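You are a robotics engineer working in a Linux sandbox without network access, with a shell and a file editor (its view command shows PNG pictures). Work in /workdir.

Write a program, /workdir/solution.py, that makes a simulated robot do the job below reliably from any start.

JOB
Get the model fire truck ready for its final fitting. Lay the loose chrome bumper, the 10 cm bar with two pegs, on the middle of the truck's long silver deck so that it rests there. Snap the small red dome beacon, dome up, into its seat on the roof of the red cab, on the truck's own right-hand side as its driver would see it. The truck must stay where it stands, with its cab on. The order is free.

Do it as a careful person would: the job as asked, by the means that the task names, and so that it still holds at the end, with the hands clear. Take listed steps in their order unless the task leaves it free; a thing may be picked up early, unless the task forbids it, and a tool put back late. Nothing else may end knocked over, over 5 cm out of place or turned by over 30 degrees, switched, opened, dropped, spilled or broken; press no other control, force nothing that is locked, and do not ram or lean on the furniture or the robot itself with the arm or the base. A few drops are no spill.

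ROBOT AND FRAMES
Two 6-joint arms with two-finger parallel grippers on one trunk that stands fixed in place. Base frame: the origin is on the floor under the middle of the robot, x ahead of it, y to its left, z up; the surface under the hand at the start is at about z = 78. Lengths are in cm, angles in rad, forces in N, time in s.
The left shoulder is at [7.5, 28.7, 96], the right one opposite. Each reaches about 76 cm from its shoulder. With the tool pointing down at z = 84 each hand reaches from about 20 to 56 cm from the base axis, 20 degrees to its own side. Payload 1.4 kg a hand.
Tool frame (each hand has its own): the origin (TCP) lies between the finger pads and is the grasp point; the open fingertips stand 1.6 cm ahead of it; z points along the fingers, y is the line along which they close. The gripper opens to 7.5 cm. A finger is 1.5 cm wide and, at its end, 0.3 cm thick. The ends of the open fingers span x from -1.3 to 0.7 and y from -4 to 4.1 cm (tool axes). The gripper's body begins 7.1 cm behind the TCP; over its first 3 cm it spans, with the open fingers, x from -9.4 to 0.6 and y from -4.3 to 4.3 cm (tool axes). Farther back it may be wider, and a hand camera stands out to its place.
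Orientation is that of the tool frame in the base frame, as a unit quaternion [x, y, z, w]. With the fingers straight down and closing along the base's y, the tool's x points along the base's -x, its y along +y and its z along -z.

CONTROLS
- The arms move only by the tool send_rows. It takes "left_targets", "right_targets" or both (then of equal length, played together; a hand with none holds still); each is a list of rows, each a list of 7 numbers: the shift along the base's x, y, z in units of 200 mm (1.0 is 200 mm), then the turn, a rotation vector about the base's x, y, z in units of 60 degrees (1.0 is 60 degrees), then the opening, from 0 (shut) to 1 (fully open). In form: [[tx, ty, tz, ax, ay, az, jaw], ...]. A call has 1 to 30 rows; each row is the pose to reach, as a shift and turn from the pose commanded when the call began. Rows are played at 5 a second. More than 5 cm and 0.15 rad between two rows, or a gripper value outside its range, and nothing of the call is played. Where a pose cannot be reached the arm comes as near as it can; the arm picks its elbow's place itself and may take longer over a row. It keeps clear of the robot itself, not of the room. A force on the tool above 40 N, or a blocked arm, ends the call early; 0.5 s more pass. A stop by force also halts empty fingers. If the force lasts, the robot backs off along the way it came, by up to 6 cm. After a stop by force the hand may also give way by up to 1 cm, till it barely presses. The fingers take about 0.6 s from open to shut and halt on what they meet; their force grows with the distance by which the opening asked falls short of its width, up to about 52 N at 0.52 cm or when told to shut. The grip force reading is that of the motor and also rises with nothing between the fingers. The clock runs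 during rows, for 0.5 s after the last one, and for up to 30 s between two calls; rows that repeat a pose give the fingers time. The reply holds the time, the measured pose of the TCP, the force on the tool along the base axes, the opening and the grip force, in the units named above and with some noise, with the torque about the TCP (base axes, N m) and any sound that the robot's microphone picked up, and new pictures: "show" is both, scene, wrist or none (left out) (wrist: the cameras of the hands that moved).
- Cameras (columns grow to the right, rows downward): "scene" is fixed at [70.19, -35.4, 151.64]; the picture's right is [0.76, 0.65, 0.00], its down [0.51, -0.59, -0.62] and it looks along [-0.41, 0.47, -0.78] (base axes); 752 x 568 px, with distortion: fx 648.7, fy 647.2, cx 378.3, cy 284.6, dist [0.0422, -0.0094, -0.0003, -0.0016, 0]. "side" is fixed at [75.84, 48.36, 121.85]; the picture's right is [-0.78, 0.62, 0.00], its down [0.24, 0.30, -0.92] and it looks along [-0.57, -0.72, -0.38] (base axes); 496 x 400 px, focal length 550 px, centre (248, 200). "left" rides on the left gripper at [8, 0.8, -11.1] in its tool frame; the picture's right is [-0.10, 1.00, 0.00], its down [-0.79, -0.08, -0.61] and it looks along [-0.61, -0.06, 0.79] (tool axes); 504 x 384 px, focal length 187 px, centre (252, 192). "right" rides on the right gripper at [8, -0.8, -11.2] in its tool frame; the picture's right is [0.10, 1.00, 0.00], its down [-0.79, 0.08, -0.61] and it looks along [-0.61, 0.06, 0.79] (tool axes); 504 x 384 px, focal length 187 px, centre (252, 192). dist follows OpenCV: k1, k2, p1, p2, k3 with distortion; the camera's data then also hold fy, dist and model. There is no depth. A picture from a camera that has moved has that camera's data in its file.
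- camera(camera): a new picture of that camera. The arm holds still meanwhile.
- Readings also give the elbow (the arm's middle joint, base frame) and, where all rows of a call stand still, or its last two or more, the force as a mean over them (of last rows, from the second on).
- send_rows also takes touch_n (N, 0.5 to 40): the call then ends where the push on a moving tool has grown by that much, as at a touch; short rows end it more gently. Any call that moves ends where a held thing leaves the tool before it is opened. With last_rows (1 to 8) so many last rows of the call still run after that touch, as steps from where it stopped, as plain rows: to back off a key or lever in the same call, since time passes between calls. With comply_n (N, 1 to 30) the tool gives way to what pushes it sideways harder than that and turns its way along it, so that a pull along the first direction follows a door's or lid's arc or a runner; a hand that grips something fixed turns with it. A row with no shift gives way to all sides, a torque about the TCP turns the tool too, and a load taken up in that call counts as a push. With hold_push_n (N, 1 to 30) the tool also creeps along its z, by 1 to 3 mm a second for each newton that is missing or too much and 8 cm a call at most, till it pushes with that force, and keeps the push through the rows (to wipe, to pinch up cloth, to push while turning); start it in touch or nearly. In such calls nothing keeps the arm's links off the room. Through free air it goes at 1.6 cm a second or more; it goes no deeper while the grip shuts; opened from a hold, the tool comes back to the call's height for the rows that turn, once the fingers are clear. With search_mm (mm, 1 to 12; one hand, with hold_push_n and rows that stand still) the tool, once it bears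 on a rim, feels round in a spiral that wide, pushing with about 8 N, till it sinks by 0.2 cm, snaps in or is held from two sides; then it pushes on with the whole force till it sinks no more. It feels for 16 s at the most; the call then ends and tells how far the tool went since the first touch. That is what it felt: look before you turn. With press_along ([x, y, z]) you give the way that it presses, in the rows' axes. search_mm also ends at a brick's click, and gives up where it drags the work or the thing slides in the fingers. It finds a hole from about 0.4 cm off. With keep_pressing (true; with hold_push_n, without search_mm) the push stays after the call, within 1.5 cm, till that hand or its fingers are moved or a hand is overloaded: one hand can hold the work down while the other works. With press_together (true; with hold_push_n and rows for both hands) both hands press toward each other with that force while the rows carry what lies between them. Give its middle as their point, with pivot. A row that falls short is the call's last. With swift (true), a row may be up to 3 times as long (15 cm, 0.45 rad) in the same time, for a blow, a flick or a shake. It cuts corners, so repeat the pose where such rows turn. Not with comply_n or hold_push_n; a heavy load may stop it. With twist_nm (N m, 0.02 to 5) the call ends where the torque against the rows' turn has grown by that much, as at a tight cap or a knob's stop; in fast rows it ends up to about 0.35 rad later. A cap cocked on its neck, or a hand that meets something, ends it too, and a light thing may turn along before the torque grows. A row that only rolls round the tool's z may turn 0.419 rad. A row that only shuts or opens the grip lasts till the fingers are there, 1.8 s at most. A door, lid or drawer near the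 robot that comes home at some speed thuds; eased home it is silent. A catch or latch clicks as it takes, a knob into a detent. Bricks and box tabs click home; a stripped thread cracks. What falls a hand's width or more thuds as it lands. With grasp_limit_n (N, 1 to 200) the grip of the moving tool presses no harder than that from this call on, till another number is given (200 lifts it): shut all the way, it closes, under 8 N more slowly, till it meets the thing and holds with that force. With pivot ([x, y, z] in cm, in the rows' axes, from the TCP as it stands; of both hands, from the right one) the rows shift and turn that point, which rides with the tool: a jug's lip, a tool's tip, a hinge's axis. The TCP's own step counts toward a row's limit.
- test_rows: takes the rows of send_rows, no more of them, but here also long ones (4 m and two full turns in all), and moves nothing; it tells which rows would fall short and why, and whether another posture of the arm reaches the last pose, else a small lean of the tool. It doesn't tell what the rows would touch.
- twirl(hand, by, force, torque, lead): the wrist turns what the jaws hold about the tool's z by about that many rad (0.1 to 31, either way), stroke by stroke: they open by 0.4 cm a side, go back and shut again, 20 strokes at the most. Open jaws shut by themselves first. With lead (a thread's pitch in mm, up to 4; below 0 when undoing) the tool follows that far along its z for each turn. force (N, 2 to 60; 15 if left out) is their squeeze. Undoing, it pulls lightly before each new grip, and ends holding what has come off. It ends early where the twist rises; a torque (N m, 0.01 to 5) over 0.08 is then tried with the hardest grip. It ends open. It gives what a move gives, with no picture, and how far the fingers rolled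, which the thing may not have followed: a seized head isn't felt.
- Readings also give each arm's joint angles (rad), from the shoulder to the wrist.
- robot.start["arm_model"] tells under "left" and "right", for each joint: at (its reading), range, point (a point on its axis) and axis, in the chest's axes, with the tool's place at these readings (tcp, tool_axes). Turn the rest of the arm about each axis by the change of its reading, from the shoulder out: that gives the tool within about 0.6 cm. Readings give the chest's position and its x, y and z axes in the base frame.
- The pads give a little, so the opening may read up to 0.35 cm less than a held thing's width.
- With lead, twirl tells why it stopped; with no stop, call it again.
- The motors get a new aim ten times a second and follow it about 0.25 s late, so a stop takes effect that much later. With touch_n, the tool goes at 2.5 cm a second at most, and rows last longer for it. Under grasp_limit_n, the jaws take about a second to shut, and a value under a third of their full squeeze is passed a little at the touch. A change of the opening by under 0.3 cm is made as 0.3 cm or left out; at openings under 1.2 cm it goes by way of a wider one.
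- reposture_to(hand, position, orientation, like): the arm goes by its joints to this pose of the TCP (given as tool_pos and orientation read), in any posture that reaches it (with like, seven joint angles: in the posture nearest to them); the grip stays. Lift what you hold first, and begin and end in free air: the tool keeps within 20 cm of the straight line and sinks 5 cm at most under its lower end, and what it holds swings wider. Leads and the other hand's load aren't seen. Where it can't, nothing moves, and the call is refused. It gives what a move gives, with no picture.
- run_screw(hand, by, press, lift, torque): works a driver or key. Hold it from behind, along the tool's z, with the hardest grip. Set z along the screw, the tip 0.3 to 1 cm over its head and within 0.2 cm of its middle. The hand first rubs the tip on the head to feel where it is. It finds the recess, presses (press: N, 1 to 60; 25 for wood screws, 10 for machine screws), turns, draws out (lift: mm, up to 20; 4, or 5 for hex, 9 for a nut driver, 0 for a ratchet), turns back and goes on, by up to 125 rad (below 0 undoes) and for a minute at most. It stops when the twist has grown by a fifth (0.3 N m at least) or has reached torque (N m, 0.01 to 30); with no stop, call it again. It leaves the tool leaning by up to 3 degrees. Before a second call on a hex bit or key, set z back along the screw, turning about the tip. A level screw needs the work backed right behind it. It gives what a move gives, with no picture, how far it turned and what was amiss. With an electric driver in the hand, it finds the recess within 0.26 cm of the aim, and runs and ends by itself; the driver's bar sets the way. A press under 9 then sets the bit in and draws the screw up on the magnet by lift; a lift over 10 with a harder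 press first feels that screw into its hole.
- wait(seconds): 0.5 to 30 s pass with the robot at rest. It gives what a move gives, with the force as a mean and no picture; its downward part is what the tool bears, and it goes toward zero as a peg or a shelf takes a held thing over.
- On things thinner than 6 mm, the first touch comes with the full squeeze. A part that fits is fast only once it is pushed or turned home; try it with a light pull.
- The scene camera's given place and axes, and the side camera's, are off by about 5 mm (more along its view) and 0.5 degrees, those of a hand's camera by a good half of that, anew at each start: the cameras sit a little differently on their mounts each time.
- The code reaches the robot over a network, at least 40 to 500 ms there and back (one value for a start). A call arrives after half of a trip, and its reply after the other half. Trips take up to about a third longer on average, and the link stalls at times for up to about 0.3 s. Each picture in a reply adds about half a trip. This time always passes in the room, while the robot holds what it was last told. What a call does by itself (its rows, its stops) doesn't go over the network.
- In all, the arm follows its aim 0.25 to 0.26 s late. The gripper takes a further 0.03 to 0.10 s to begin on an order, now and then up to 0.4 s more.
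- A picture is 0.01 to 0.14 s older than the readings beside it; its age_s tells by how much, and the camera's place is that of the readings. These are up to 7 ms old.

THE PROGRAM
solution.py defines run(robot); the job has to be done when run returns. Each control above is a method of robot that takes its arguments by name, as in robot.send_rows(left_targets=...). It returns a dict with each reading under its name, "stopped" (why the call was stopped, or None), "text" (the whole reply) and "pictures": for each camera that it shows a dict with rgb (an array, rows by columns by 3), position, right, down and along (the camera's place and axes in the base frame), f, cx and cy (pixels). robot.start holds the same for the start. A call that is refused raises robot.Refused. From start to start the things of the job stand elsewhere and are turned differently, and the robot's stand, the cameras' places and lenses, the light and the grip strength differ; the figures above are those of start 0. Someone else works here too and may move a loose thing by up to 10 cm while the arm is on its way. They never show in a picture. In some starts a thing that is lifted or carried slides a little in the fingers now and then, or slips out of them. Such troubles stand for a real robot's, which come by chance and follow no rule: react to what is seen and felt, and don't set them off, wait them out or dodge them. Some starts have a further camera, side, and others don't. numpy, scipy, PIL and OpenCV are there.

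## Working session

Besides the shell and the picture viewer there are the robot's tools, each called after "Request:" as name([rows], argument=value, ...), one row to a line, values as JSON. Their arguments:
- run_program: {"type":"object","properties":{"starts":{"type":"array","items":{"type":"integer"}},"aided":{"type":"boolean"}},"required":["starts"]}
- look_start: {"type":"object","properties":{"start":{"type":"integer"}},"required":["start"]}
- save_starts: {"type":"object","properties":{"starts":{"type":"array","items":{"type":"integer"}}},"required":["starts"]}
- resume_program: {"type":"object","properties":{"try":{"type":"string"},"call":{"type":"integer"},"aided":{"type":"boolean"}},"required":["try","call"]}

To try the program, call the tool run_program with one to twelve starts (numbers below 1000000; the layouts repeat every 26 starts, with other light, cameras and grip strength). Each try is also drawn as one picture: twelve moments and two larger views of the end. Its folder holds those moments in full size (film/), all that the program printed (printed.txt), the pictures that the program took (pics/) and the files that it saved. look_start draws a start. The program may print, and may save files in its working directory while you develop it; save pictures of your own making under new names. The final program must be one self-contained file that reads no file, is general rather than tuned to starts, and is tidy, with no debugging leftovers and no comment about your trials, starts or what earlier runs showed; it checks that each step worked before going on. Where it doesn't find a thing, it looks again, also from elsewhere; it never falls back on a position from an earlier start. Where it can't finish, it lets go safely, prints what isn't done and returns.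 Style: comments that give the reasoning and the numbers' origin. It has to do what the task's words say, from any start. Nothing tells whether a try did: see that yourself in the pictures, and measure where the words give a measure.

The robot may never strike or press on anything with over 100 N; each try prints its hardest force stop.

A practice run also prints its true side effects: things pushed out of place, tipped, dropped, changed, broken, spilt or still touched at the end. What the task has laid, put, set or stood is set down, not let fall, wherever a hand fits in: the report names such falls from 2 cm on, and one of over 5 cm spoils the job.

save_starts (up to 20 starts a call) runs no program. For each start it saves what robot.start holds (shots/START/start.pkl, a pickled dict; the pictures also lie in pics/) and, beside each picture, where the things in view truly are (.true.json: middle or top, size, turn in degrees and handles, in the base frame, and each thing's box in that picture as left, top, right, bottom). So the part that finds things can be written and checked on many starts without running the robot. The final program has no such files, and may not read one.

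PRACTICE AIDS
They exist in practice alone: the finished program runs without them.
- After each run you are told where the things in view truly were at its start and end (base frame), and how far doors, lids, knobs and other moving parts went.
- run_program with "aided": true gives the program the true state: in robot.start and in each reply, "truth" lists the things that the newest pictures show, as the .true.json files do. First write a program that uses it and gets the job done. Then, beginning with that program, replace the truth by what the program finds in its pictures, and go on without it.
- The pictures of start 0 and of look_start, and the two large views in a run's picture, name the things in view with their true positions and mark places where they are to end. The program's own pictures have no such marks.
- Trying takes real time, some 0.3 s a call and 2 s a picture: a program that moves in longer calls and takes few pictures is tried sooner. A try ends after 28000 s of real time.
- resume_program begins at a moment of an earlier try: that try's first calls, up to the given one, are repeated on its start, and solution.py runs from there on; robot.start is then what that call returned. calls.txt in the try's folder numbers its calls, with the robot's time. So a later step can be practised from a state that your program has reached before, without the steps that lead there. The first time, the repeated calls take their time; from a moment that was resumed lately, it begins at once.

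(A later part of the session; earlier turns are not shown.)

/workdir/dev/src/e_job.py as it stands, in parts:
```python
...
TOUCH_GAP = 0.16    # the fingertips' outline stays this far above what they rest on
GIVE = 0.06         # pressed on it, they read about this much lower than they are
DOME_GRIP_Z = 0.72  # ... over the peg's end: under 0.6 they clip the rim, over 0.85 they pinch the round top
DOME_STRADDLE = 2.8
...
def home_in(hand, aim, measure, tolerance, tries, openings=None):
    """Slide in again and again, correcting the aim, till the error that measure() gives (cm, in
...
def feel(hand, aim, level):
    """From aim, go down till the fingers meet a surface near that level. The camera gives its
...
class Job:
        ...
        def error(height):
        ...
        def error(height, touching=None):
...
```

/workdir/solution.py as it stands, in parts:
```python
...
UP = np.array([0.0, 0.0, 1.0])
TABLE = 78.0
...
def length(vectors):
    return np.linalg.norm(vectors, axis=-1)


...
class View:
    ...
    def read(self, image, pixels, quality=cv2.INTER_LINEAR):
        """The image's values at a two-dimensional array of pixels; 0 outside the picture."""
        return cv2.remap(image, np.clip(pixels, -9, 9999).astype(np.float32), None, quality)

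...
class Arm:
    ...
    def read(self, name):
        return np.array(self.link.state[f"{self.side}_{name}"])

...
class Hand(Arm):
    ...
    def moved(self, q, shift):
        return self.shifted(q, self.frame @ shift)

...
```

```bash
cd /workdir/dev; cat src/d_arm.py
```

```text
# ---------------------------------------------------------------- the arms

# How far (rad) each joint trails its aim before friction lets it move, from the shoulder out.
DEAD_BAND = np.array([3, 13, 6, 5, 3, 6]) * 1e-3
STIFFNESS = np.array([80, 80, 80, 10, 10, 10])  # N m for each rad that a joint trails its aim
STRAIGHT_ELBOW = 0.3  # rad: the arm is stretched at 0.24, and near that the hand can't be steered
TIP_Z, TIP_X = 1.6, (-0.46, 0.59)  # the fingers' end edge in the tool's frame


class Link:
    """The robot, with the newest of each reading."""

    def __init__(self, robot):
        self.robot, self.state = robot, dict(robot.start)
        self.snapped = False  # whether a snap was heard, and no pop since

    def call(self, control, **arguments):
        try:
            reply = getattr(self.robot, control)(**arguments)
        except self.robot.Refused as refusal:
            raise Trouble(f"the robot refused a move: {refusal}") from None
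        self.state.update(reply)
        for sound in re.findall("snap|pop", str(reply.get("heard"))):
            self.snapped = sound == "snap"
        return reply

    def view(self, camera):
        return View(self.call("camera", camera=camera)["pictures"][camera])


class Arm:
    """One arm's kinematics and moves, by its readings and in the base frame. Moves are planned for
    the joints, since that is where the friction is."""

    def __init__(self, link, side):
        self.link, self.side = link, side
        model = link.state["arm_model"][side]
        chest = square(np.transpose(link.state["chest axes"]))
        origin = np.array(link.state["chest position"])
        self.used = length(model["axis"]) > 0.5  # six of the seven listed joints exist
        self.rest = np.array(model["at"])[self.used]
        self.low, self.high = np.array(model["range"])[self.used].T
        self.low[2] = STRAIGHT_ELBOW
        self.points = np.array(model["point"])[self.used] @ chest.T + origin
        self.axes = np.array(model["axis"])[self.used] @ chest.T
        self.axes /= length(self.axes)[:, None]
        self.rest_tcp = chest @ model["tcp"] + origin
        self.rest_axes = square(chest @ np.transpose(model["tool_axes"]))
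        self.aim = self.joints()  # what was last commanded, less the sag: rows count from it
        self.opening = FULL_OPEN

    def read(self, name):
        return np.array(self.link.state[f"{self.side}_{name}"])

    def joints(self):
        return self.read("joint angles")[self.used]

    def reading(self):
        return self.read("tool_pos"), Rotation.from_quat(self.read("orientation")).as_matrix()

    def forward(self, q, jacobian=False):
        steps = turn(self.axes * (q - self.rest)[:, None])
        R, t = np.eye(3), np.zeros(3)
        points, axes = np.empty((6, 3)), np.empty((6, 3))
        for j in range(6):
            points[j], axes[j] = R @ self.points[j] + t, R @ self.axes[j]
            R = R @ steps[j]
            t = points[j] - R @ self.points[j]
        p, R = R @ self.rest_tcp + t, R @ self.rest_axes
        if jacobian:  # a radian counts as 20 cm, the length of the hand
            return p, R, np.vstack([np.cross(axes, p - points).T, 20 * axes.T])
        return p, R

    def inverse(self, p, R, margin):
        """The joints for a pose, keeping the margin (rad) from their limits, or None."""
        bearing, rest_bearing = (np.arctan2(*(to - self.points[0])[1::-1]) for to in (p, self.rest_tcp))
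        swivel = (np.arctan2(-R[0, 1], R[1, 1]) - bearing + np.pi) % (2 * np.pi) - np.pi
        if abs(swivel) > self.high[5] + 0.4:
            return None
        first, last = np.sign(self.axes[[0, 5]] @ UP)  # the two arms are mirror images
        q = np.array([self.rest[0] + first * (bearing - rest_bearing), 1.0, 1.0, 1.0, np.pi / 2, last * swivel])
        before = np.inf
        for count in range(30):
            q = np.clip(q, self.low + margin, self.high - margin)
            p_now, R_now, J = self.forward(q, True)
            error = np.r_[p - p_now, 20 * turn_between(R_now, R)]
            if length(error) < 0.005:
                return q
            if length(error) > 0.97 * before and count > 4:
                break
            before = length(error)
            step = np.linalg.solve(J.T @ J + 0.02 * np.eye(6), J.T @ error)
            q = q + step / max(1, np.abs(step).max() / 0.5)
        return None

    def shifted(self, q, shift):
        """Joints that shift the hand; its attitude is kept as far as the joints allow."""
        steps = int(np.ceil(length(shift) / 1.0))
        for _ in range(steps):
            J = self.forward(q, True)[2] * np.array([1, 1, 1, 0.1, 0.1, 0.1])[:, None]
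            wanted = np.r_[np.divide(shift, steps), 0, 0, 0]
            q = np.clip(q + np.linalg.solve(J.T @ J + 0.5 * np.eye(6), J.T @ wanted), self.low, self.high)
        return q

    def strain(self, force):
        """What to add to the aims so that the fingertips, where they stand, push with that force (N).
        Merely aiming lower would push along the fingers, as the wrist is so much softer than the rest."""
        _, R, J = self.forward(self.joints(), True)
        torque = J[:3].T @ force + J[3:].T @ np.cross(TIP_Z * R[:, 2], force) / 20
        return torque / 100 / STIFFNESS

    def send(self, aims, openings=None, **options):
        """Play joint aims as rows."""
        openings = np.broadcast_to(self.opening if openings is None else openings, len(aims))
        self.opening = openings[-1]
        for first in range(0, len(aims), 30):
            p0, R0 = self.forward(self.aim)
            rows = [[*((p - p0) / 20), *(turn_between(R0, R) / (np.pi / 3)), opening / FULL_OPEN]
                    for (p, R), opening in zip(map(self.forward, aims[first:first + 30]), openings[first:])]
            reply = self.link.call("send_rows", **{f"{self.side}_targets": np.array(rows).tolist()}, **options)
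            self.aim = aims[first + len(rows) - 1]
            if reply["stopped"] or "out of reach" in reply["text"]:
                self.aim = self.joints()
                raise Trouble(f"the {self.side} arm was stopped: {reply['stopped'] or 'out of reach'}")

    def set_opening(self, opening, rows=2, **options):
        self.send([self.aim] * rows, opening, **options)

    def between(self, corners):
        """Joint waypoints through the corners, about 2 cm or 0.07 rad of the hand apart."""
        path = []
        for start, end in zip(corners, corners[1:]):
            J = self.forward((start + end) / 2, True)[2] @ (end - start)
            steps = int(np.ceil(max(length(J[:3]) / 2, length(J[3:]) / 20 / 0.07, np.abs(end - start).max() / 0.1)))
            path += [start + (end - start) * (k + 1) / steps for k in range(steps)]
        return path

    def lag(self):
        """From the hand to its aim."""
        return self.forward(self.aim)[0] - self.reading()[0]

    def astray(self):
        """Friction and sag leave the hand up to 1.5 cm from its aim, but not 2.5."""
        return length(self.lag()) > 2.5

    def follow(self, path, opening=None):
        """Go along joint waypoints, each joint's aim leading by its dead band."""
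        start = last = self.joints()
        lead, aims = self.aim - last, []
        for q in path + path[-1:]:
            moving = np.abs(q - last) > 4e-4
            lead = np.where(moving, np.sign(q - last) * DEAD_BAND, lead)
            last = np.where(moving, q, last)
            aims.append(last + lead)
        self.send(self.between([self.aim, aims[0]])[:-1] + aims, opening)
        if self.astray():  # it may only be late
            self.link.call("wait", seconds=2)
            if self.astray():
                raise Trouble(f"the {self.side} arm doesn't get to where it was sent")
        q = self.joints()  # a joint that has moved trails by its dead band; the rest is sag
        self.aim = q + np.where(np.abs(q - start) > 0.02, lead, np.clip(self.aim - q, -1.5 * DEAD_BAND, 1.5 * DEAD_BAND))

    def slide_in(self, aim, run_up=1.0, openings=None):
        """Come down onto an aim so that every joint is sliding, and always the same way round:
        friction then leaves the hand at the same place each time, within a millimetre. The wrist
        makes up for the sideways part; a run-up of 1 is about a centimetre high."""
        J = self.forward(aim, True)[2]
        way = np.array([3.5, 16, 10.5, 0, 0, 9]) * 1e-3 * run_up
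        way[3:5] = np.linalg.lstsq(J[:2, 3:5], -J[:2] @ way, rcond=None)[0]
        lead, rows = np.sign(way) * DEAD_BAND, round(3 * run_up)
        back = self.between([self.aim, aim - way - lead])
        aims = back + back[-1:] + [aim + lead - way * k / rows for k in range(rows, -1, -1)] + [aim + lead, aim]
        if openings:  # wide on the way, narrow once there
            self.send(aims + [aim], [openings[0]] * len(aims) + [openings[1]])
        else:
            self.send(aims)

    def press(self, aim, force):
        """Bear straight down with that force (N), aim being where the hand just touches."""
        goal = aim + self.strain(-force * UP)
        self.send(self.between([self.aim, goal]) + [goal])

    def rocked(self, q, lean, pivot):
        """Joints that turn the hand by a small rotation vector about a point of the tool's frame."""
        fixed = self.forward(q)[0] + self.forward(q)[1] @ pivot
        for _ in range(3):
            _, R, J = self.forward(q, True)
            q = q + np.linalg.solve(J, np.r_[np.cross(R @ pivot, lean), 20 * lean] / 3)
        p, R = self.forward(q)
        return self.shifted(q, fixed - p - R @ pivot)


class Hand(Arm):
    """An arm as its camera measures it against the truck, in the truck's frame."""

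    def __init__(self, link, side):
        super().__init__(link, side)
        self.frame, self.origin = np.eye(3), np.zeros(3)  # the truck's frame in the base frame
        self.twist, self.offset = np.eye(3), np.zeros(3)  # from the read pose to the true one
        self.mount = np.eye(3), np.zeros(3)               # from the camera's given seat to its true one
        self.own = None                                   # the newest picture, in the tool's frame
        self.load = None                                  # what it holds

    def true(self, p, R):
        return (p - self.origin) @ self.frame + self.offset, self.twist @ self.frame.T @ R

    def pose(self):
        return self.true(*self.reading())

    def solve(self, p, R, margin=0.02):
        return self.inverse(self.frame @ (p - self.offset) + self.origin, self.frame @ self.twist.T @ R, margin)

    def reach(self, p, R):
        q = self.solve(p, R, 0)
        if q is None:
            raise Trouble(f"the {self.side} hand can't reach far enough")
        return q

    def moved(self, q, shift):
        return self.shifted(q, self.frame @ shift)

    def leant(self, q, lean, pivot):
        return self.rocked(q, self.frame @ lean, pivot)

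    def bearing(self, p):
        """The direction (degrees) in which a place lies from the shoulder."""
        x, y, _ = p - (self.points[0] - self.origin) @ self.frame
        return np.degrees(np.arctan2(y, x))

    def shape(self, opening):
        """Balls (tool x, y, z, radius) round the fingers, the body, the camera and the load."""
        balls = [(x, side * (opening / 2 + thick), z, 0) for side in (-1, 1)
                 for z, back, thick in ((TIP_Z, -0.5, 0.3), (-1.2, -2.6, 0.8), (-3, -4.2, 1.6), (-5, -6.5, 2.6))
                 for x in np.linspace(back, 0.6, 3)]
        balls += [(x, y, -7.1, 0) for x in np.linspace(-9.4, 0.6, 5) for y in (-4.3, 0, 4.3)]
        balls += [(3, 0, -13, 0.8), (6, 0, -13, 0.8), (8.6, 0.8 if self.side == "left" else -0.8, -11.9, 1.8)]
        return np.array(balls + (self.load.balls if self.load else []))

    def clearance(self, p, R, opening, table=True):
        balls = self.shape(opening)
        points = balls[:, :3] @ R.T + p
        outside = np.maximum(np.maximum(TRUCK_BOXES[:, None, 0] - points, points - TRUCK_BOXES[:, None, 1]), 0)
        gaps = length(outside).min(axis=0)
        if table:  # 1.5 cm more for the loose parts on it
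            gaps = np.minimum(gaps, points[:, 2] - TABLE - 1.5)
        return (gaps - balls[:, 3]).min()

    def travel(self, goal, opening=None):
        """Go to the joints of goal by the lowest way that keeps 2 cm off the truck and the table.
        Where the ends are nearer than that, the way must leave them steeply."""
        start = self.joints()
        widest = max(self.opening, opening or 0)
        ends = [self.true(*self.forward(q)) for q in (start, goal)]
        ends = [(p, self.clearance(p, R, widest)) for p, R in ends]
        for up, down in sorted(itertools.product((0, 3, 6, 9, 13), repeat=2), key=sum):
            path = self.between([start, self.moved(start, UP * up), self.moved(goal, UP * down), goal])
            if all(self.clearance(p, R, widest) > min(2.0, *(gap + 0.5 * length((p - end)[:2]) for end, gap in ends)) - 0.15
                   for p, R in (self.true(*self.forward(q)) for q in path)):
                return self.follow(path or [goal], opening)
        raise Trouble(f"the {self.side} hand has no free way")

    def rise(self, height):
        q = self.joints()
        self.follow([self.moved(q, UP * z) for z in np.linspace(0, height, 2 + int(height))[1:]])

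    def draw_out(self):
        """Shift the load away from the truck, should it reach in under the deck's edge."""
        p, R = self.pose()
        if self.clearance(p, R, 0, table=False) < 1:
            shifts = [2.5 * turn(UP * angle)[0] for angle in np.arange(8) * np.pi / 4]
            shift = max(shifts, key=lambda shift: self.clearance(p + shift, R, 0, table=False))
            self.follow([self.moved(self.joints(), shift * part) for part in (0.5, 1)])

    def parking(self):
        """Beside the robot, back from the table and clear of the other arm."""
        side = 1 if self.side == "left" else -1
        return self.inverse(np.array([23, side * 39, 100]), attitude(side * 25), 0.02)

    def holds(self):
        """Empty fingers shut all the way; the thinnest grip, on the beacon, reads about 0.6 cm."""
        return self.opening == 0 and self.read("gripper_width") > 0.35

    def look(self):
        own = self.link.view(self.side).inside(*self.reading()[::-1]).carried(*self.mount)
        mask_gripper(own, self.read("gripper_width"))
        self.own = own
        return self.placed()

    def placed(self):
        """The newest picture in the truck's frame."""
        return self.own.carried(*self.pose()[::-1])

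    def sight_fingers(self, afresh):
        """Correct the camera's seat by where the newest picture shows the fingers. Only wide open
        do they tell their distance; after that, just their middle is followed."""
        own, width = copy.copy(self.own), self.read("gripper_width")
        own.clear = np.ones_like(own.clear)
        slack, reaches = ([0.3, 0.3, 0.3, 0.003, 0.003, 0.003], (8, 6, 4, 3, 2, 2)) if afresh else ([0, 0.05, 0, 0, 0, 0], (2, 2))
        fitted, counts = fit_edges(own, lambda view: finger_outlines(view, width), own.place, np.array(slack), reaches)
        if any(fits < 0.6 * seen for seen, fits in counts):
            return False
        axes = square(fitted.axes @ own.axes.T)
        self.mount = axes @ self.mount[0], axes @ (self.mount[1] - own.place) + fitted.place
        mask_gripper(fitted, width)
        self.own = fitted
        return True

    def sight_truck(self, afresh):
        """Correct the hand's pose by where the newest picture shows the truck, and give the picture
        with that pose. The readings' twist hardly changes, so only a fresh start takes it over."""
        p, R = self.pose()
        slack = np.array([1.2, 1.2, 0.7, 0.06, 0.06, 0.06] if afresh else [0.4, 0.4, 0.3, 0.015, 0.015, 0.015])
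        fitted = align_with_truck(self.placed(), p, slack, 50 if afresh else 30)
        if fitted is not None:
            axes = fitted.axes @ self.own.axes.T
            self.offset = self.offset + fitted.place - axes @ self.own.place - p
            if afresh:
                self.twist = square(axes @ R.T @ self.twist)
        return fitted
```

```bash
cd /workdir/dev; cat src/b_vis.py
```

```text
# ---------------------------------------------------------------- pictures

class View:
    """A picture, freed of distortion, with its camera's place and axes in some frame."""

    def __init__(self, picture):
        self.focal = np.array([picture["f"], picture.get("fy", picture["f"])])
        self.centre = np.array([picture["cx"], picture["cy"]]) - 0.5  # in pixel indices
        rgb = picture["rgb"]
        if "dist" in picture:
            lens = np.diag([*self.focal, 1.0])
            lens[:2, 2] = self.centre
            rgb = cv2.undistort(rgb, lens, np.array(picture["dist"], float))
        self.place = np.array(picture["position"], float)
        self.axes = square(np.transpose([picture["right"], picture["down"], picture["along"]]))
        self.red, self.green, self.blue = cv2.split(cv2.GaussianBlur(rgb.astype(np.float32), (0, 0), 0.6))
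        # Independent of the brightness: about 0.1 on wood and 0.6 on red paint.
        self.redness = (self.red - self.green) / (self.red + self.green + self.blue + 30)
        self.clear = np.ones(rgb.shape[:2], np.float32)  # 0 where the own gripper is in the way

    def carried(self, axes, shift):
        """The same picture with the camera turned about the origin, then shifted."""
        other = copy.copy(self)
        other.place, other.axes = axes @ self.place + shift, axes @ self.axes
        return other

    def inside(self, axes, origin):
        """The same picture in the frame that has these axes and this origin."""
        return self.carried(axes.T, -axes.T @ origin)

    def project(self, points):
        seen = (points - self.place) @ self.axes
        return seen[..., :2] / np.maximum(seen[..., 2:], 0.01) * self.focal + self.centre

    def ray(self, pixel):
        return self.axes @ np.r_[(pixel - self.centre) / self.focal, 1.0]

    def on_level(self, pixel, z):
        ray = self.ray(pixel)
        return self.place + ray * (z - self.place[2]) / ray[2]

    def read(self, image, pixels, quality=cv2.INTER_LINEAR):
        """The image's values at a two-dimensional array of pixels; 0 outside the picture."""
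        return cv2.remap(image, np.clip(pixels, -9, 9999).astype(np.float32), None, quality)

    def sees(self, pixels):
        return self.read(self.clear, pixels) > 0.99

    def behind_truck(self, points, margin):
        """Which points the truck, grown by the margin, hides or contains."""
        hidden = np.zeros(points.shape[:-1], bool)
        for low, high in TRUCK_BOXES:
            ends = [(side - self.place) / (points - self.place + 1e-9) for side in (low - margin, high + margin)]
            enter, leave = np.minimum(*ends).max(-1), np.maximum(*ends).min(-1)
            hidden |= (enter < leave) & (enter < 1) & (leave > 0)
        return hidden


def level_grid(centre, half, step, yaw=0.0):
    """Points on a level square; the first index runs along its x, the second along its y."""
    ticks = np.arange(-round(half / step), round(half / step) + 1) * step
    x, y = np.meshgrid(ticks, ticks, indexing="ij")
    return np.stack([x, y, np.zeros_like(x)], -1) @ turn(UP * yaw).T + centre


def box_mean(image, step, x, y):
    """For each cell of a level grid, the mean over the box that spans x and y (cm) from it."""
    reach = int(np.ceil(np.abs([*x, *y]).max() / step))
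    cells = np.arange(-reach, reach + 1) * step
    across, along = (np.clip(np.minimum(cells - low, high - cells) / step + 0.5, 0, 1) for low, high in (x, y))
    return cv2.sepFilter2D(image, -1, along / along.sum(), across / across.sum(), borderType=cv2.BORDER_CONSTANT)


def outline(view, corners, spacing):
    """Points along a chain of corners, and the normals of their picture. They point outward
    where the chain runs clockwise in the picture."""
    run = np.r_[0, np.cumsum(length(np.diff(corners, axis=0)))]
    stations = np.arange(spacing / 2, run[-1], spacing)
    points, ahead = (np.column_stack([np.interp(s, run, c) for c in corners.T]) for s in (stations, stations + 0.01))
    step = view.project(ahead) - view.project(points)
    return points, np.column_stack([step[:, 1], -step[:, 0]]) / (length(step)[:, None] + 1e-9)


def find_edges(view, image, points, normals, reach):
    """Where, within reach (px) along each normal, the image falls most steeply.
    Gives the pixels, which of them could be seen and which of them are real edges."""
    pixels = view.project(points)
    offsets = np.arange(-reach - 1, reach + 1.1, 0.5)
    lines = pixels[:, None] + offsets[None, :, None] * normals[:, None]
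    values = view.read(image, lines, cv2.INTER_CUBIC)
    fall, offsets = values[:, :-2] - values[:, 2:], offsets[1:-1]
    best = 1 + np.argmax((fall * np.exp(-0.5 * (offsets / reach) ** 2))[:, 1:-1], axis=1)
    before, peak, after = (fall[np.arange(len(best)), best + k] for k in (-1, 0, 1))
    between = np.clip(0.5 * (before - after) / np.minimum(before - 2 * peak + after, -1e-3), -1, 1)
    seen = view.sees(lines).all(axis=1)
    # 8 grey levels a pixel stand well above the cameras' grain.
    return pixels + (offsets[best] + 0.5 * between)[:, None] * normals, seen, seen & (peak > 8)


def nudged(view, pivot, by):
    """The view with its camera shifted by by[:3] and turned about the pivot by by[3:]."""
    axes = turn(by[3:])
    return view.carried(axes, pivot - axes @ pivot + by[:3])


def settle(misses, by, stray):
    """Improve six numbers, each expected within about 1 of 0, so that misses(by) (px) get small.
    Misses beyond stray count little."""
    slopes = np.column_stack([(misses(by + 0.01 * unit) - misses(by)) / 0.01 for unit in np.eye(6)])
    for _ in range(3):
        miss = misses(by)
        weighted = slopes.T / (1 + (miss / stray) ** 2)
        by = by - np.linalg.solve(weighted @ slopes + np.eye(6), weighted @ miss + by)
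    return by


def fit_edges(view, outlines, pivot, slack, reaches, guess=np.zeros(6)):
    """Move the camera till the model's outlines lie on the picture's edges.

    outlines(view) lists (image, points, normals), each image being high inside. slack is how far
    the camera may be off: three shifts (cm) and three turns about the pivot (rad); guess is in
    units of it. Gives the moved view and, for each outline, how many of its points could be seen
    and how many of them fit within a pixel."""
    by = guess
    for reach in reaches:
        now = nudged(view, pivot, by * slack)
        parts = [(points, normals, *find_edges(now, image, points, normals, reach))
                 for image, points, normals in outlines(now)]
        points, normals, edges, _, real = map(np.concatenate, zip(*parts))

        def misses(by):
            return ((nudged(view, pivot, by * slack).project(points[real]) - edges[real]) * normals[real]).sum(axis=1)

        by = settle(misses, by, 0.3 * reach)
    now = nudged(view, pivot, by * slack)
    return now, [(seen.sum(), (real & (np.abs(((now.project(points) - edges) * normals).sum(axis=1)) < 1)).sum())
                 for points, normals, edges, seen, real in parts]


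def align_with_table(view, before):
    """The view with its camera where the table's grain shows it to be, going by an earlier view
    from close by; or None. This is good to about 0.2 mm."""
    lights = [np.log(v.red + v.green + 20) for v in (before, view)]
    grains = [np.clip(128 + 600 * (light - cv2.GaussianBlur(light, (0, 0), 4)), 0, 255).astype(np.uint8) for light in lights]
    free = cv2.erode((before.clear * view.clear).astype(np.uint8), np.ones((21, 21)), borderValue=0)
    marks = cv2.goodFeaturesToTrack(grains[0], 0, 0.002, 8, mask=free, blockSize=9)[:, 0]  # the clearest first
    points = np.array([before.on_level(mark, TABLE) for mark in marks])
    near = (length(points - before.place) < 22) & ((points - before.place) @ before.axes[:, 2] > 0)
    chosen = np.flatnonzero(near & ~before.behind_truck(points, 1.5))[:150]
    if len(chosen) < 30:
        return None
    points, slack = points[chosen], np.array([0.3, 0.3, 0.3, 0.02, 0.02, 0.02])
    found = cv2.calcOpticalFlowPyrLK(*grains, marks[chosen], view.project(points).astype(np.float32),
                                     winSize=(15, 15), maxLevel=1, flags=cv2.OPTFLOW_USE_INITIAL_FLOW)[0]

    def misses(by):
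        return (nudged(view, view.place, by * slack).project(points) - found).ravel()

    by = np.zeros(6)
    for stray in (2, 0.7, 0.3, 0.2):
        by = settle(misses, by, stray)
    return nudged(view, view.place, by * slack) if (length(misses(by).reshape(-1, 2)) < 0.4).sum() >= 30 else None


# ---------------------------------------------------------------- the truck

def roof_points():
    """First the arch at the cab's open back, from left to right, then the rings' round fronts."""
    arch = sorted((side * half, ROOF_REAR, z) for z, half, _, _ in ROOF_RINGS for side in (-1, 1))
    fronts = [(half * np.cos(angle), start + (front - start) * np.sin(angle), z)
              for z, half, start, front in ROOF_RINGS for angle in np.linspace(0, np.pi, 25)]
    return np.array(arch + fronts)


ROOF = roof_points()


def truck_outlines(view):
    """The red roof's silhouette and the silver deck's rim, which stands out in the blue channel."""
    hull = cv2.convexHull(view.project(ROOF).astype(np.float32), returnPoints=False)[:, 0]
    chain = []
    for here, there in zip(hull, np.roll(hull, -1)):  # across the back, follow the arch
        chain += range(here, there, np.sign(there - here)) if max(here, there) < 2 * len(ROOF_RINGS) else [here]
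    roof = outline(view, ROOF[chain + chain[:1]], 0.25)

    def edge(side, start, end):
        """Of the plate's upper and lower edge, the outer one as the camera sees it."""
        z = DECK_Z - DECK_PLATE * (side * view.place[0] > DECK_HALF)
        return [side * DECK_HALF, start, z], [side * DECK_HALF, end, z]

    rim = outline(view, np.array([*edge(1, DECK_FRONT, DECK_REAR), *edge(-1, DECK_REAR, LEDGE_REAR)]), 0.6)
    ledge = outline(view, np.array([[LEDGE_X, LEDGE_REAR, LEDGE_Z], [LEDGE_X, DECK_FRONT, LEDGE_Z]]), 0.6)
    return [(view.red - view.green, *roof), (view.blue, *map(np.vstack, zip(rim, ledge)))]


def find_truck(view):
    """Search a view in the base frame for a silver oblong with a red roof ahead of it.
    Gives the score (1 for a perfect match), the frame's origin and its yaw."""
    step, centre = 0.5, np.array([45.0, 0, 0])  # the middle of the arms' working range
    red = np.clip((view.redness - 0.25) / 0.2, 0, 1)
    # Silver is colourless and among the brightest things in the blue channel.
    silver = np.clip(1.5 * view.blue / np.percentile(view.blue, 90) - 0.5, 0, 1)
    silver *= np.clip((view.blue / (view.red + 1) - 0.55) / 0.15, 0, 1)

    def best_at(yaw):
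        grid = level_grid(centre, 60, step, yaw)
        roof = view.read(red, view.project(grid + UP * ROOF_RINGS[1][0]))
        deck = view.read(silver, view.project(grid + UP * DECK_Z))
        along = (DECK_REAR, DECK_FRONT)
        beside = np.maximum(*(box_mean(deck, step, x, along) for x in ((-7, -5.3), (5.3, 7))))
        behind = box_mean(deck, step, (-4.5, 4.5), (DECK_REAR - 3, DECK_REAR - 1))
        body = box_mean(deck, step, (-4.5, 4.5), along) - 0.7 * beside - 0.1 * behind
        cab = box_mean(roof, step, (-3.5, 3.5), (-4.2, 3.4)) - 0.3 * box_mean(roof, step, (-3.5, 3.5), (-7, -4.8))
        score = np.sqrt(np.maximum(body, 0) * np.maximum(cab, 0))
        cell = np.unravel_index(score.argmax(), score.shape)
        return score[cell], grid[cell], yaw

    rough = max(map(best_at, np.radians(np.arange(-180, 180, 6))), key=lambda found: found[0])
    return max(map(best_at, rough[2] + np.radians(np.arange(-4, 4.1, 1))), key=lambda found: found[0])


def align_with_truck(view, pivot, slack, least=50):
    """The view with its camera's true pose in the truck's frame, or None if the truck won't fit.

    A narrowing random search first finds a pose where the outlines part what is red or silver
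    from what is not; that brings the edges within reach of the fine fit."""
    (_, *roof), (_, *deck) = truck_outlines(view)
    # The cowl and the pillars are red too, but thin: opening the image leaves the roof alone.
    broad = cv2.morphologyEx(view.redness, cv2.MORPH_OPEN, cv2.getStructuringElement(cv2.MORPH_ELLIPSE, (9, 9)))
    parts = ((broad / 0.3, *roof), (np.log(view.blue + 20) / 0.5, *deck))
    chance, best = np.random.default_rng(0), np.zeros((30, 6))
    for spread, gap in ((1.0, 6), (0.5, 5), (0.25, 4), (0.12, 3), (0.06, 2.5)):
        tries = np.vstack([best, np.repeat(best, 40, axis=0) + spread * chance.standard_normal((1200, 6))])
        shifts, turns = (tries * slack)[:, None, :3], turn((tries * slack)[:, 3:])
        score = -0.5 * (tries ** 2).sum(axis=1)
        for image, points, normals in parts:
            image = cv2.GaussianBlur(image, (0, 0), gap / 2)
            pixels = view.project((points[::2] - pivot - shifts) @ turns + pivot)
            inner, outer = pixels - gap * normals[::2], pixels + gap * normals[::2]
            contrast = np.clip(view.read(image, inner) - view.read(image, outer), -1, 1)
            score += (contrast * view.sees(inner) * view.sees(outer)).sum(axis=1)
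        best = tries[np.argsort(-score)[:30]]
    fitted, counts = fit_edges(view, truck_outlines, pivot, slack, (3, 3, 2, 2, 2, 2), best[0])
    (roof_seen, roof_fits), (deck_seen, deck_fits) = counts
    # A true pose explains nearly all of the roof's outline, a false one about a third by chance.
    return fitted if roof_fits >= 0.55 * roof_seen and roof_fits + deck_fits >= max(0.5 * (roof_seen + deck_seen), least) else None


def finger_outlines(view, width):
    """Both fingers' outlines in the tool's frame; they are darker than what lies behind."""
    finger = FINGER + [0, width / 2, 0]
    dark = -np.maximum(np.maximum(view.red, view.green), view.blue)
    return [(dark, *outline(view, chain, 0.2)) for chain in (finger, finger[::-1] * [1, -1, 1])]


def mask_gripper(view, width):
    """Mark the fingers and the body behind them in a view that is in the tool's frame."""
    view.clear = view.clear.copy()
    finger = np.vstack([FINGER, [[0.7, 3.2, -5.5], [-6.5, 0, -5.5]]]) + [0, width / 2, 0]
    body = np.array(list(itertools.product((-9.4, 0.6), (-5.5, 5.5), (-6.5, -10.0))))
    for part in (finger, finger * [1, -1, 1], body):
        hull = cv2.convexHull(view.project(part).round().astype(np.int32))
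        cv2.fillConvexPoly(view.clear, hull, 0)
    view.clear = cv2.erode(view.clear, np.ones((3, 3)))
```

```bash
cd /workdir/dev; cat src/c_find.py src/z_dev.py; cat rep2.sh; cat y16.py; cat y15.py
```

```text
# ---------------------------------------------------------------- the loose parts

def over_deck(points):
    return (np.abs(points[..., 0]) < DECK_HALF) & (points[..., 1] > DECK_REAR) & (points[..., 1] < DECK_FRONT)


def find_bumper(view, centre, half, level):
    """Search a square of a level surface for the cream strip: an even, bright oblong that is
    darker all round and has chrome at both ends. Gives the score, the place and the yaw."""
    step = 0.2
    # Chrome gleams white; the strip has only about 0.6 as much blue as red.
    light = np.log(view.red + view.green + 40) - 4 * np.clip(view.blue / (view.red + 10) - 0.8, 0, 0.2)
    x, y = STRIP_HALF
    middle = np.r_[centre[:2], level + BAR_HEIGHT]

    def best_at(yaw, middle, half):
        grid = level_grid(middle, half + 5, step, yaw)
        pixels = view.project(grid)
        image = view.read(light, pixels)
        body = (0.1 - x, x - 0.1), (0.1 - y, y - 0.1)
        strip = box_mean(image, step, *body)
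        uneven = np.sqrt(np.maximum(box_mean(image ** 2, step, *body) - strip ** 2, 0))
        rises = np.array([strip - box_mean(image, step, *box) for box in (
            ((x + 0.1, x + 0.5), (-y, y)), ((-x - 0.5, -x - 0.1), (-y, y)),
            ((-x, x), (y + 0.1, y + 1.5)), ((-x, x), (-y - 1.5, -y - 0.1)))]).clip(max=0.8)
        score = 0.5 * rises.mean(axis=0) + rises.min(axis=0) - uneven
        whole = box_mean(view.sees(pixels).astype(np.float32), step, (-1, 1), (-y - 1, y + 1)) > 0.97
        score[~whole | (length(grid - middle) > half)] = -1
        cells = score > 0
        possible = over_deck(grid[cells]) if level > TABLE + 3 else ~view.behind_truck(grid[cells], 0.3)
        score[cells] = np.where(possible, score[cells], -1)
        cell = np.unravel_index(score.argmax(), score.shape)
        return score[cell], grid[cell], yaw

    _, middle, yaw = max((best_at(yaw, middle, half) for yaw in np.radians(np.arange(0, 180, 9))), key=lambda f: f[0])
    score, middle, yaw = max((best_at(yaw + by, middle, 1) for by in np.radians(np.arange(-6, 7, 2))), key=lambda f: f[0])
    return score, middle - UP * BAR_HEIGHT, yaw


def measure_bumper(view, place, yaw, slack):
    """From close by: the strip's edges give the bumper's place, which may be off by slack (cm, along
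    x, y and z), and the pegs tell its two long sides apart. Gives place and yaw, or None."""
    own = view.inside(turn(UP * yaw), place)
    middle = own.project(np.array([[(0, y, BAR_HEIGHT) for y in np.linspace(-2, 2, 15)]]))
    light = view.red + view.green
    # The chrome round the strip is darker or, where it gleams, bluer.
    tint = np.median(view.read(view.blue / (view.red + 1), middle))
    cream = light - 4 * np.maximum(view.blue - (tint + 0.03) * view.red, 0)
    corners = np.column_stack([STRIP_HALF * [[1, 1], [1, -1], [-1, -1], [-1, 1], [1, 1]], np.full(5, BAR_HEIGHT)])
    fitted, [(seen, fits)] = fit_edges(own, lambda v: [(cream, *outline(v, corners, 0.1))],
                                       np.zeros(3), np.r_[slack, 0.02, 0.02, 0.05], (5, 4, 3, 2, 2))
    if fits < 0.7 * max(seen, 90):
        return None
    axes = view.axes @ fitted.axes.T
    place, yaw = view.place - axes @ fitted.place, np.arctan2(axes[1, 0], axes[0, 0])

    def pegs(side):
        lines = np.array([[(side * x, y + aside, PEG_Z) for x in np.linspace(1.3, PEG_END - 0.2, 12) for y in (-PEG_Y, PEG_Y)]
                          for aside in (-0.4, 0, 0.4)])
        pixels = fitted.project(lines)
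        left, peg, right = view.read(light, pixels)
        return (np.minimum(np.abs(peg - left), np.abs(peg - right)) * view.sees(pixels).all(axis=0)).mean()

    return place, yaw + (np.pi if pegs(-1) > pegs(1) else 0)


def find_beacons(view, centre, half):
    """Red spots of the dome's size that stand alone on the table within half of centre:
    a list of (score, place of the dome), the likeliest first."""
    step = 0.1
    grid = level_grid(np.r_[centre[:2], TABLE + DOME_Z], half + 1.5, step)
    pixels = view.project(grid)
    image = view.read(view.redness, pixels)
    spot = cv2.GaussianBlur(image, (0, 0), 0.18 / step)
    ring = cv2.circle(np.zeros((27, 27), np.uint8), (13, 13), 13, 1)  # 1.3 cm round the middle
    score = spot - cv2.dilate(spot, ring)
    score[~view.sees(pixels) | (length((grid - centre)[..., :2]) > half)] = 0
    peaks = (score > 0.06) & (score == cv2.dilate(score, np.ones((15, 15))))
    peaks[peaks] = ~view.behind_truck(grid[peaks], 0.6)
    return sorted(zip(score[peaks], grid[peaks]), key=lambda found: -found[0])


def measure_dome(view, place, reach):
    """The middle pixel of the red spot within reach (cm) of place, or None if it is no dome."""
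    zoom, scale = 4, view.focal[0] / ((place - view.place) @ view.axes[:, 2])  # px per cm there
    half = int((reach + DOME_WIDTH) * scale * zoom)
    pixels = view.project(place) + np.moveaxis(np.mgrid[-half:half + 1, -half:half + 1][::-1], 0, -1) / zoom
    redness = view.read(view.redness, pixels, cv2.INTER_CUBIC)
    ground, paint = np.percentile(redness, (40, 99))
    red = redness > max((ground + paint) / 2, ground + 0.08)
    spots = []
    for contour in cv2.findContours(red.astype(np.uint8), cv2.RETR_EXTERNAL, cv2.CHAIN_APPROX_NONE)[0]:
        moments = cv2.moments(cv2.convexHull(contour))  # the hull fills in the highlights
        width = 2 * np.sqrt(moments["m00"] / np.pi) / (scale * zoom)
        if 0.6 * DOME_WIDTH < width < 1.6 * DOME_WIDTH:
            spots.append(np.array([moments["m10"], moments["m01"]]) / moments["m00"] - half)
    nearest = min(spots, key=length, default=None)
    return None if nearest is None else view.project(place) + nearest / zoom




# ---- dev wrapper
import sys, pickle, time
sys.path.insert(0,'/workdir/dev')
import geo
np.set_printoptions(precision=2,suppress=True,linewidth=200,legacy='1.25')
_LOG=[]; _S={}
_call=Link.call
def _dev_call(self,control,**kw):
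    r=_call(self,control,**kw); _S['link']=self
    pics={k:dict(v,rgb=cv2.imencode('.png',v['rgb'])[1]) for k,v in r.get('pictures',{}).items()} if SAVE else {}
    _LOG.append((control,dict({k:v for k,v in self.state.items() if k!='arm_model'},pictures=pics)))
    for t in r.get('truth',None) or []: _S[t['name']]=dict(t,n=len(_LOG))
    for l in r['text'].split('\n'):
        if l.startswith('heard') or (l and not l.startswith(('left','right','chest','time_s','picture','stops so')) and control=='send_rows'): print('   #%d'%len(_LOG),l[:150])
    return r
Link.call=_dev_call
SAVE=True
def _truth(name):
    t,c=_S.get(name),_S.get('truck cab')
    if not t or not c: return ''
    return '%s%s t%d y%d%s'%(name.split()[-1][:2],np.array(t['centre'])-[*c['centre'][:2],0],t['tilt'],t['yaw'],'' if t['n']==len(_LOG) else '(old)')
def note(*w):
    def f(x):
        if isinstance(x,Hand): return '<%s dp%s dR%s %s>'%(x.side[0],x.offset,np.degrees(Rotation.from_matrix(x.twist).as_rotvec()).round(1),_truth('roof beacon'))
        if isinstance(x,(float,np.floating)): return '%.2f'%x
        if isinstance(x,(tuple,list)): return '('+' '.join(f(y) for y in x)+')'
        return str(x)
    with open('notes.txt','a') as o: print('#%d'%len(_LOG),*map(f,w),_truth('chrome bumper') if 'bumper' in str(w[0]) or w[0] in('final',) else '',file=o)
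_run=run
def run(robot):
    t=time.process_time()
    pickle.dump(robot.start,open('start.pkl','wb'))
    try: _run(robot)
    finally:
        pickle.dump(_LOG,open('log.pkl','wb')); note('cpu',time.process_time()-t)
RESUME=None
_run2=run
def run(robot):
    if RESUME:
        import replay
        d='/workdir/runs/'+RESUME[0]
        fake=replay.Fake(pickle.load(open(d+'/start.pkl','rb')),pickle.load(open(d+'/log.pkl','rb'))); real=robot
        class Both:
            start=fake.start; Refused=real.Refused
            def __getattr__(s,name): return getattr(fake if fake.n<RESUME[1] else real,name)
        robot=Both()
    _run2(robot)
#!/bin/sh
# one compact line per stage
for d in /workdir/runs/$1_*; do f=$d/notes.txt; echo "== $(basename $d) homing $(grep -c home_in $f) taps $(grep -c ' tap ' $f) rocks $(grep -c ' rock ' $f) | $(grep 'plan left' $f | head -1 | sed 's/.*left//; s/ \[.*//') $(grep 'closed <' $f | sed 's/.*\] t/t/; s/ y.*> / w/; s/ \[.*//' | tr '\n' ' ') | $(grep -E 'plan (right|left) \([0-9.]* \(' $f | tail -1 | sed 's/.*plan//') $(grep 'closed bumper' $f | sed 's/.*closed bumper/w/; s/\[.*\] t/t/' | tr '\n' ' ') | $(grep -E 'final' $f | tail -1| sed 's/.* bu/bu/')"; grep -E "TROUBLE" $f | sed 's/<[lr] dp[^R]*dR\[[^]]*\]//; s/  */ /g' | cut -c1-190; done
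SAVE=False
class Done(Exception): pass
class Old:
    def take_beacon(self, hand, dome):
        found = find_beacons(self.lookout(hand, dome), dome, 12)
        if found and found[0][0] > 0.13:
            dome = found[0][1]
        for _ in range(4):  # till it is found where it was expected
            plan = self.plan_beacon(hand, dome)
            note("plan", hand.side, plan, dome)
            if plan is None:
                raise Trouble("the beacon is out of reach")
            R, grip_x = attitude(*plan[1:]), self.dome_grip_x(plan[2])
            hand.travel(hand.moved(hand.reach(over(dome - DOME_Z * UP, R, grip_x, 0, DOME_STRADDLE), R), HOVER * UP), DOME_STRADDLE)
            found = find_beacons(hand.look(), dome, 12)
            note("hover", found[:2], hand)
            if not found or found[0][0] < 0.2:
                raise Trouble("the beacon is not where it was")
            was, dome = dome, found[0][1]
            if length(dome - was) < 1.5:
                break

        def error(height, touching=None):
            nonlocal dome
            view = hand.look()
            if touching and (fitted := align_with_table(view, touching)):
                heights.append(hand.offset[2] + fitted.place[2] - view.place[2])
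                hand.offset[2] = np.median(heights)
            hand.sight_fingers(afresh=False)
            view = hand.placed()
            pixel = measure_dome(view, dome, 1.0)
            if pixel is None:
                raise Trouble("the beacon is not where it was")
            dome = view.on_level(pixel, TABLE + DOME_Z)
            p, now = hand.pose()
            return over(dome - DOME_Z * UP, now, grip_x, height, DOME_WIDTH) - p

        aim = hand.moved(hand.joints(), error(2.0))
        aim, _ = home_in(hand, aim, lambda: error(2.0), lambda e: length(e[:2]) < 0.25 and abs(e[2]) < 0.4, 6)
        # The give varies by a millimetre, so the height is counted from a picture taken at the touch.
        aim = hand.moved(feel(hand, aim, TABLE), (DOME_GRIP_Z - TOUCH_GAP) * UP)
        touching, heights = hand.look().carried(np.eye(3), GIVE * UP), [hand.offset[2]]
        order=[0.72,0.62,0.57,0.82,0.52,0.87,0.47,0.92,0.42,0.97] if int(self.link.robot.start['left_tool_pos'][0]*100)%2 else [0.72,0.82,0.87,0.62,0.92,0.57,0.97,0.52,1.02,0.47]
        last=DOME_GRIP_Z
        for z in order:
            aim=hand.moved(aim,(z-last)*UP); last=z
            aim,there=home_in(hand,aim,lambda:error(z,touching),lambda e:abs(e@R[:,1])<0.04 and abs(e[2])<0.08 and length(e[:2])<0.12,60,(2.6,1.6))
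            p,now=hand.pose(); h=p[2]+lowest_tip(now,DOME_WIDTH)-TABLE; own=h+heights[-1]-hand.offset[2]; held=now.T@(dome-p)
            hand.set_opening(0,1); hand.look(); b=_S['roof beacon']; w=hand.read('gripper_width'); j=hand.pose()[0]-p
            hand.send([hand.aim]*4,[0.9,1.2,1.6,1.6]); hand.link.call('wait',seconds=1); hand.look(); b2=_S['roof beacon']
            note('SER p%d h %.2f own %.2f x %.2f | w %.2f t%d z%.1f jump %s | open t%d'%(plan[2],h,own,held[0],w,b['tilt'],b['centre'][2],j,b2['tilt']),len(heights))
            if b2['tilt']>3: break
        raise Done
Job.take_beacon=Old.take_beacon
Job.persist=lambda self,step,n: step()
Job.hold_truck=lambda self,hand: None
_run3=run
def run(robot):
    try: _run3(robot)
    except (Done,Trouble) as t: print('end',t)
class Done(Exception): pass
_feel=feel
def feel(hand,aim,level):
    r=_feel(hand,aim,level)
    if sys._getframe(1).f_code.co_name=='take_beacon': hand.look()
    return r
_tb=Job.take_beacon
def tb(self,*a):
    _tb(self,*a); raise Done
Job.take_beacon=tb
Job.persist=lambda self,step,n: step()
_run3=run
def run(robot):
    try: _run3(robot)
    except (Done,Trouble) as t: print('end',t)
```

```bash
cd /workdir/dev; ls /workdir/runs | tail -30; ls /workdir/runs/077_start139; grep -n -A16 "aim = hand.moved(hand.joints(), error(2.0))" src_069/e_job.py; sed -n 1,40p /workdir/runs/079_start110/notes.txt | cut -c1-170
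```

```text
070_start132
071_start105
071_start125
071_start132
072_start132
073_start130
074_start130
075_start132
076_start130
077_start131
077_start132
077_start137
077_start138
077_start139
077_start140
077_start141
077_start142
078_start106
078_start110
078_start120
078_start121
078_start139
079_start106
079_start110
079_start120
079_start137
079_start139
079_start141
080_start139
081_start139
calls.txt
film
film.png
log.pkl
notes.txt
pics
printed.txt
solution.py
start.pkl
466:        aim = hand.moved(hand.joints(), error(2.0))
467-        aim, _ = home_in(hand, aim, lambda: error(2.0), lambda e: length(e[:2]) < 0.25 and abs(e[2]) < 0.4, 6)
468-        heights = []
469-        for _ in range(3):  # a single touch is a millimetre off now and then
470-            aim = hand.moved(feel(hand, aim, TABLE), (DOME_GRIP_Z - TOUCH_GAP) * UP)
471-            heights.append(hand.offset[2])
472-            aim, _ = home_in(hand, aim, lambda: error(DOME_GRIP_Z), lambda e: length(e) < 0.25, 6)
473-        hand.offset[2] = np.median(heights)
474-        for _ in range(3):
475-            aim, there = home_in(hand, aim, lambda: error(DOME_GRIP_Z), lambda e: (
476-                abs(e @ R[:, 1]) < 0.04 and abs(e[2]) < 0.06 and length(e[:2]) < 0.1), 60, (2.6, 1.6))
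477-            if not there:
478-                raise Trouble("the fingers won't centre on the beacon")
479-            p, now = hand.pose()
480-            held = now.T @ (dome - p) * [1, 0, 1]
481-            note("before close", hand, held)
482-            hand.set_opening(0, 1)
#3 truck [44.92 10.01  0.  ] 0.21 
#4 seek beacon ((0.29 [12.1 -2.7 78.8])) 
#6 lookout <l dp[-0.41  1.31 -0.06] dR[3.2 2.3 2.4] be[12.  -2.8 78.6] t0 y-90> True 
#6 plan left (27.12 -55 30) [12.3 -2.8 78.8] 
#8 hover ((0.37 [12.5 -3.3 78.8])) <l dp[-0.41  1.31 -0.06] dR[3.2 2.3 2.4] be[12.  -2.8 78.6] t0 y-90> 
#11   home_in [-0.02 -0.64 -0.19] 
#13   home_in [ 0.21 -0.06  0.16] 
#14 touch <l dp[-0.41  1.31 -0.06] dR[3.2 2.3 2.4] be[12.  -2.8 78.6] t0 y-90> 0.90 0.84 
#17   home_in [-0.59  1.19  0.01] 
#19   home_in [-0.07  0.3   0.21] 
#21   home_in [ 0.02  0.2  -0.31] 
#23   home_in [ 0.04  0.14 -0.03] 
#25   home_in [-0.16  0.08 -0.24] 
#27   home_in [-0.23  0.05 -0.25] 
#29   home_in [ 0.04 -0.04  0.1 ] 
#31   home_in [ 0.15 -0.1   0.23] 
#33   home_in [ 0.09 -0.02  0.16] 
#35   home_in [ 0.12 -0.1   0.19] 
#37   home_in [-0.15  0.06 -0.25] 
#39   home_in [ 0.04 -0.1   0.13] 
#41   home_in [ 0.07 -0.01 -0.05] 
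#43   home_in [-0.18 -0.02 -0.12] 
#45   home_in [-0.11  0.06 -0.05] 
#47   home_in [-0.12  0.08 -0.04] 
#49   home_in [ 0.14 -0.14  0.24] 
#51   home_in [-0.1   0.05 -0.27] 
#53   home_in [-0.17  0.09 -0.11] 
#55   home_in [-0.06  0.06 -0.07] 
#60 SER p30 h 0.79 own 0.79 x 0.56 | w 0.58 t1 z78.6 jump [ 0.01 -0.    0.01] | open t0 1 
#62   home_in [ 0.11 -0.04  0.08] 
#64   home_in [-0.09  0.12 -0.02] 
#66   home_in [-0.06  0.04 -0.03] 
#71 SER p30 h 0.85 own 0.85 x 0.57 | w 0.58 t3 z78.6 jump [0.   0.   0.01] | open t0 1 
#73   home_in [ 0.12  0.1  -0.12] 
#75   home_in [0.04 0.06 0.11] 
#77   home_in [-0.01  0.12  0.01] 
#79   home_in [ 0.01  0.18 -0.29] 
#81   home_in [0.08 0.09 0.12] 
#83   home_in [-0.06 -0.08  0.03] 
#85   home_in [-0.01 -0.07  0.17] 
```

```bash
cd /workdir/dev; python3 - <<'E'
p='src/e_job.py'; s=open(p).read()
old='''        # The give varies by a millimetre, so the height is counted from a picture taken at the touch.
        aim = hand.moved(feel(hand, aim, TABLE), (DOME_GRIP_Z - TOUCH_GAP) * UP)
'''
new='''        aim = hand.moved(feel(hand, aim, TABLE), (DOME_GRIP_Z - TOUCH_GAP) * UP)
        aim, _ = home_in(hand, aim, lambda: error(DOME_GRIP_Z), lambda e: length(e) < 0.25, 6)
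        # The give varies by a millimetre, so the height is counted from a picture taken at a second touch.
        aim = hand.moved(feel(hand, aim, TABLE), (DOME_GRIP_Z - TOUCH_GAP) * UP)
'''
assert old in s; s=s.replace(old,new)
s=s.replace("DOME_GRIP_Z = 0.72  #","DOME_GRIP_Z = 0.69  #")
open(p,'w').write(s)
E
./mk.sh; cp -r src src_082; python3 -c "import ast;ast.parse(open('/workdir/solution.py').read())"
```

```text
(no output)
```

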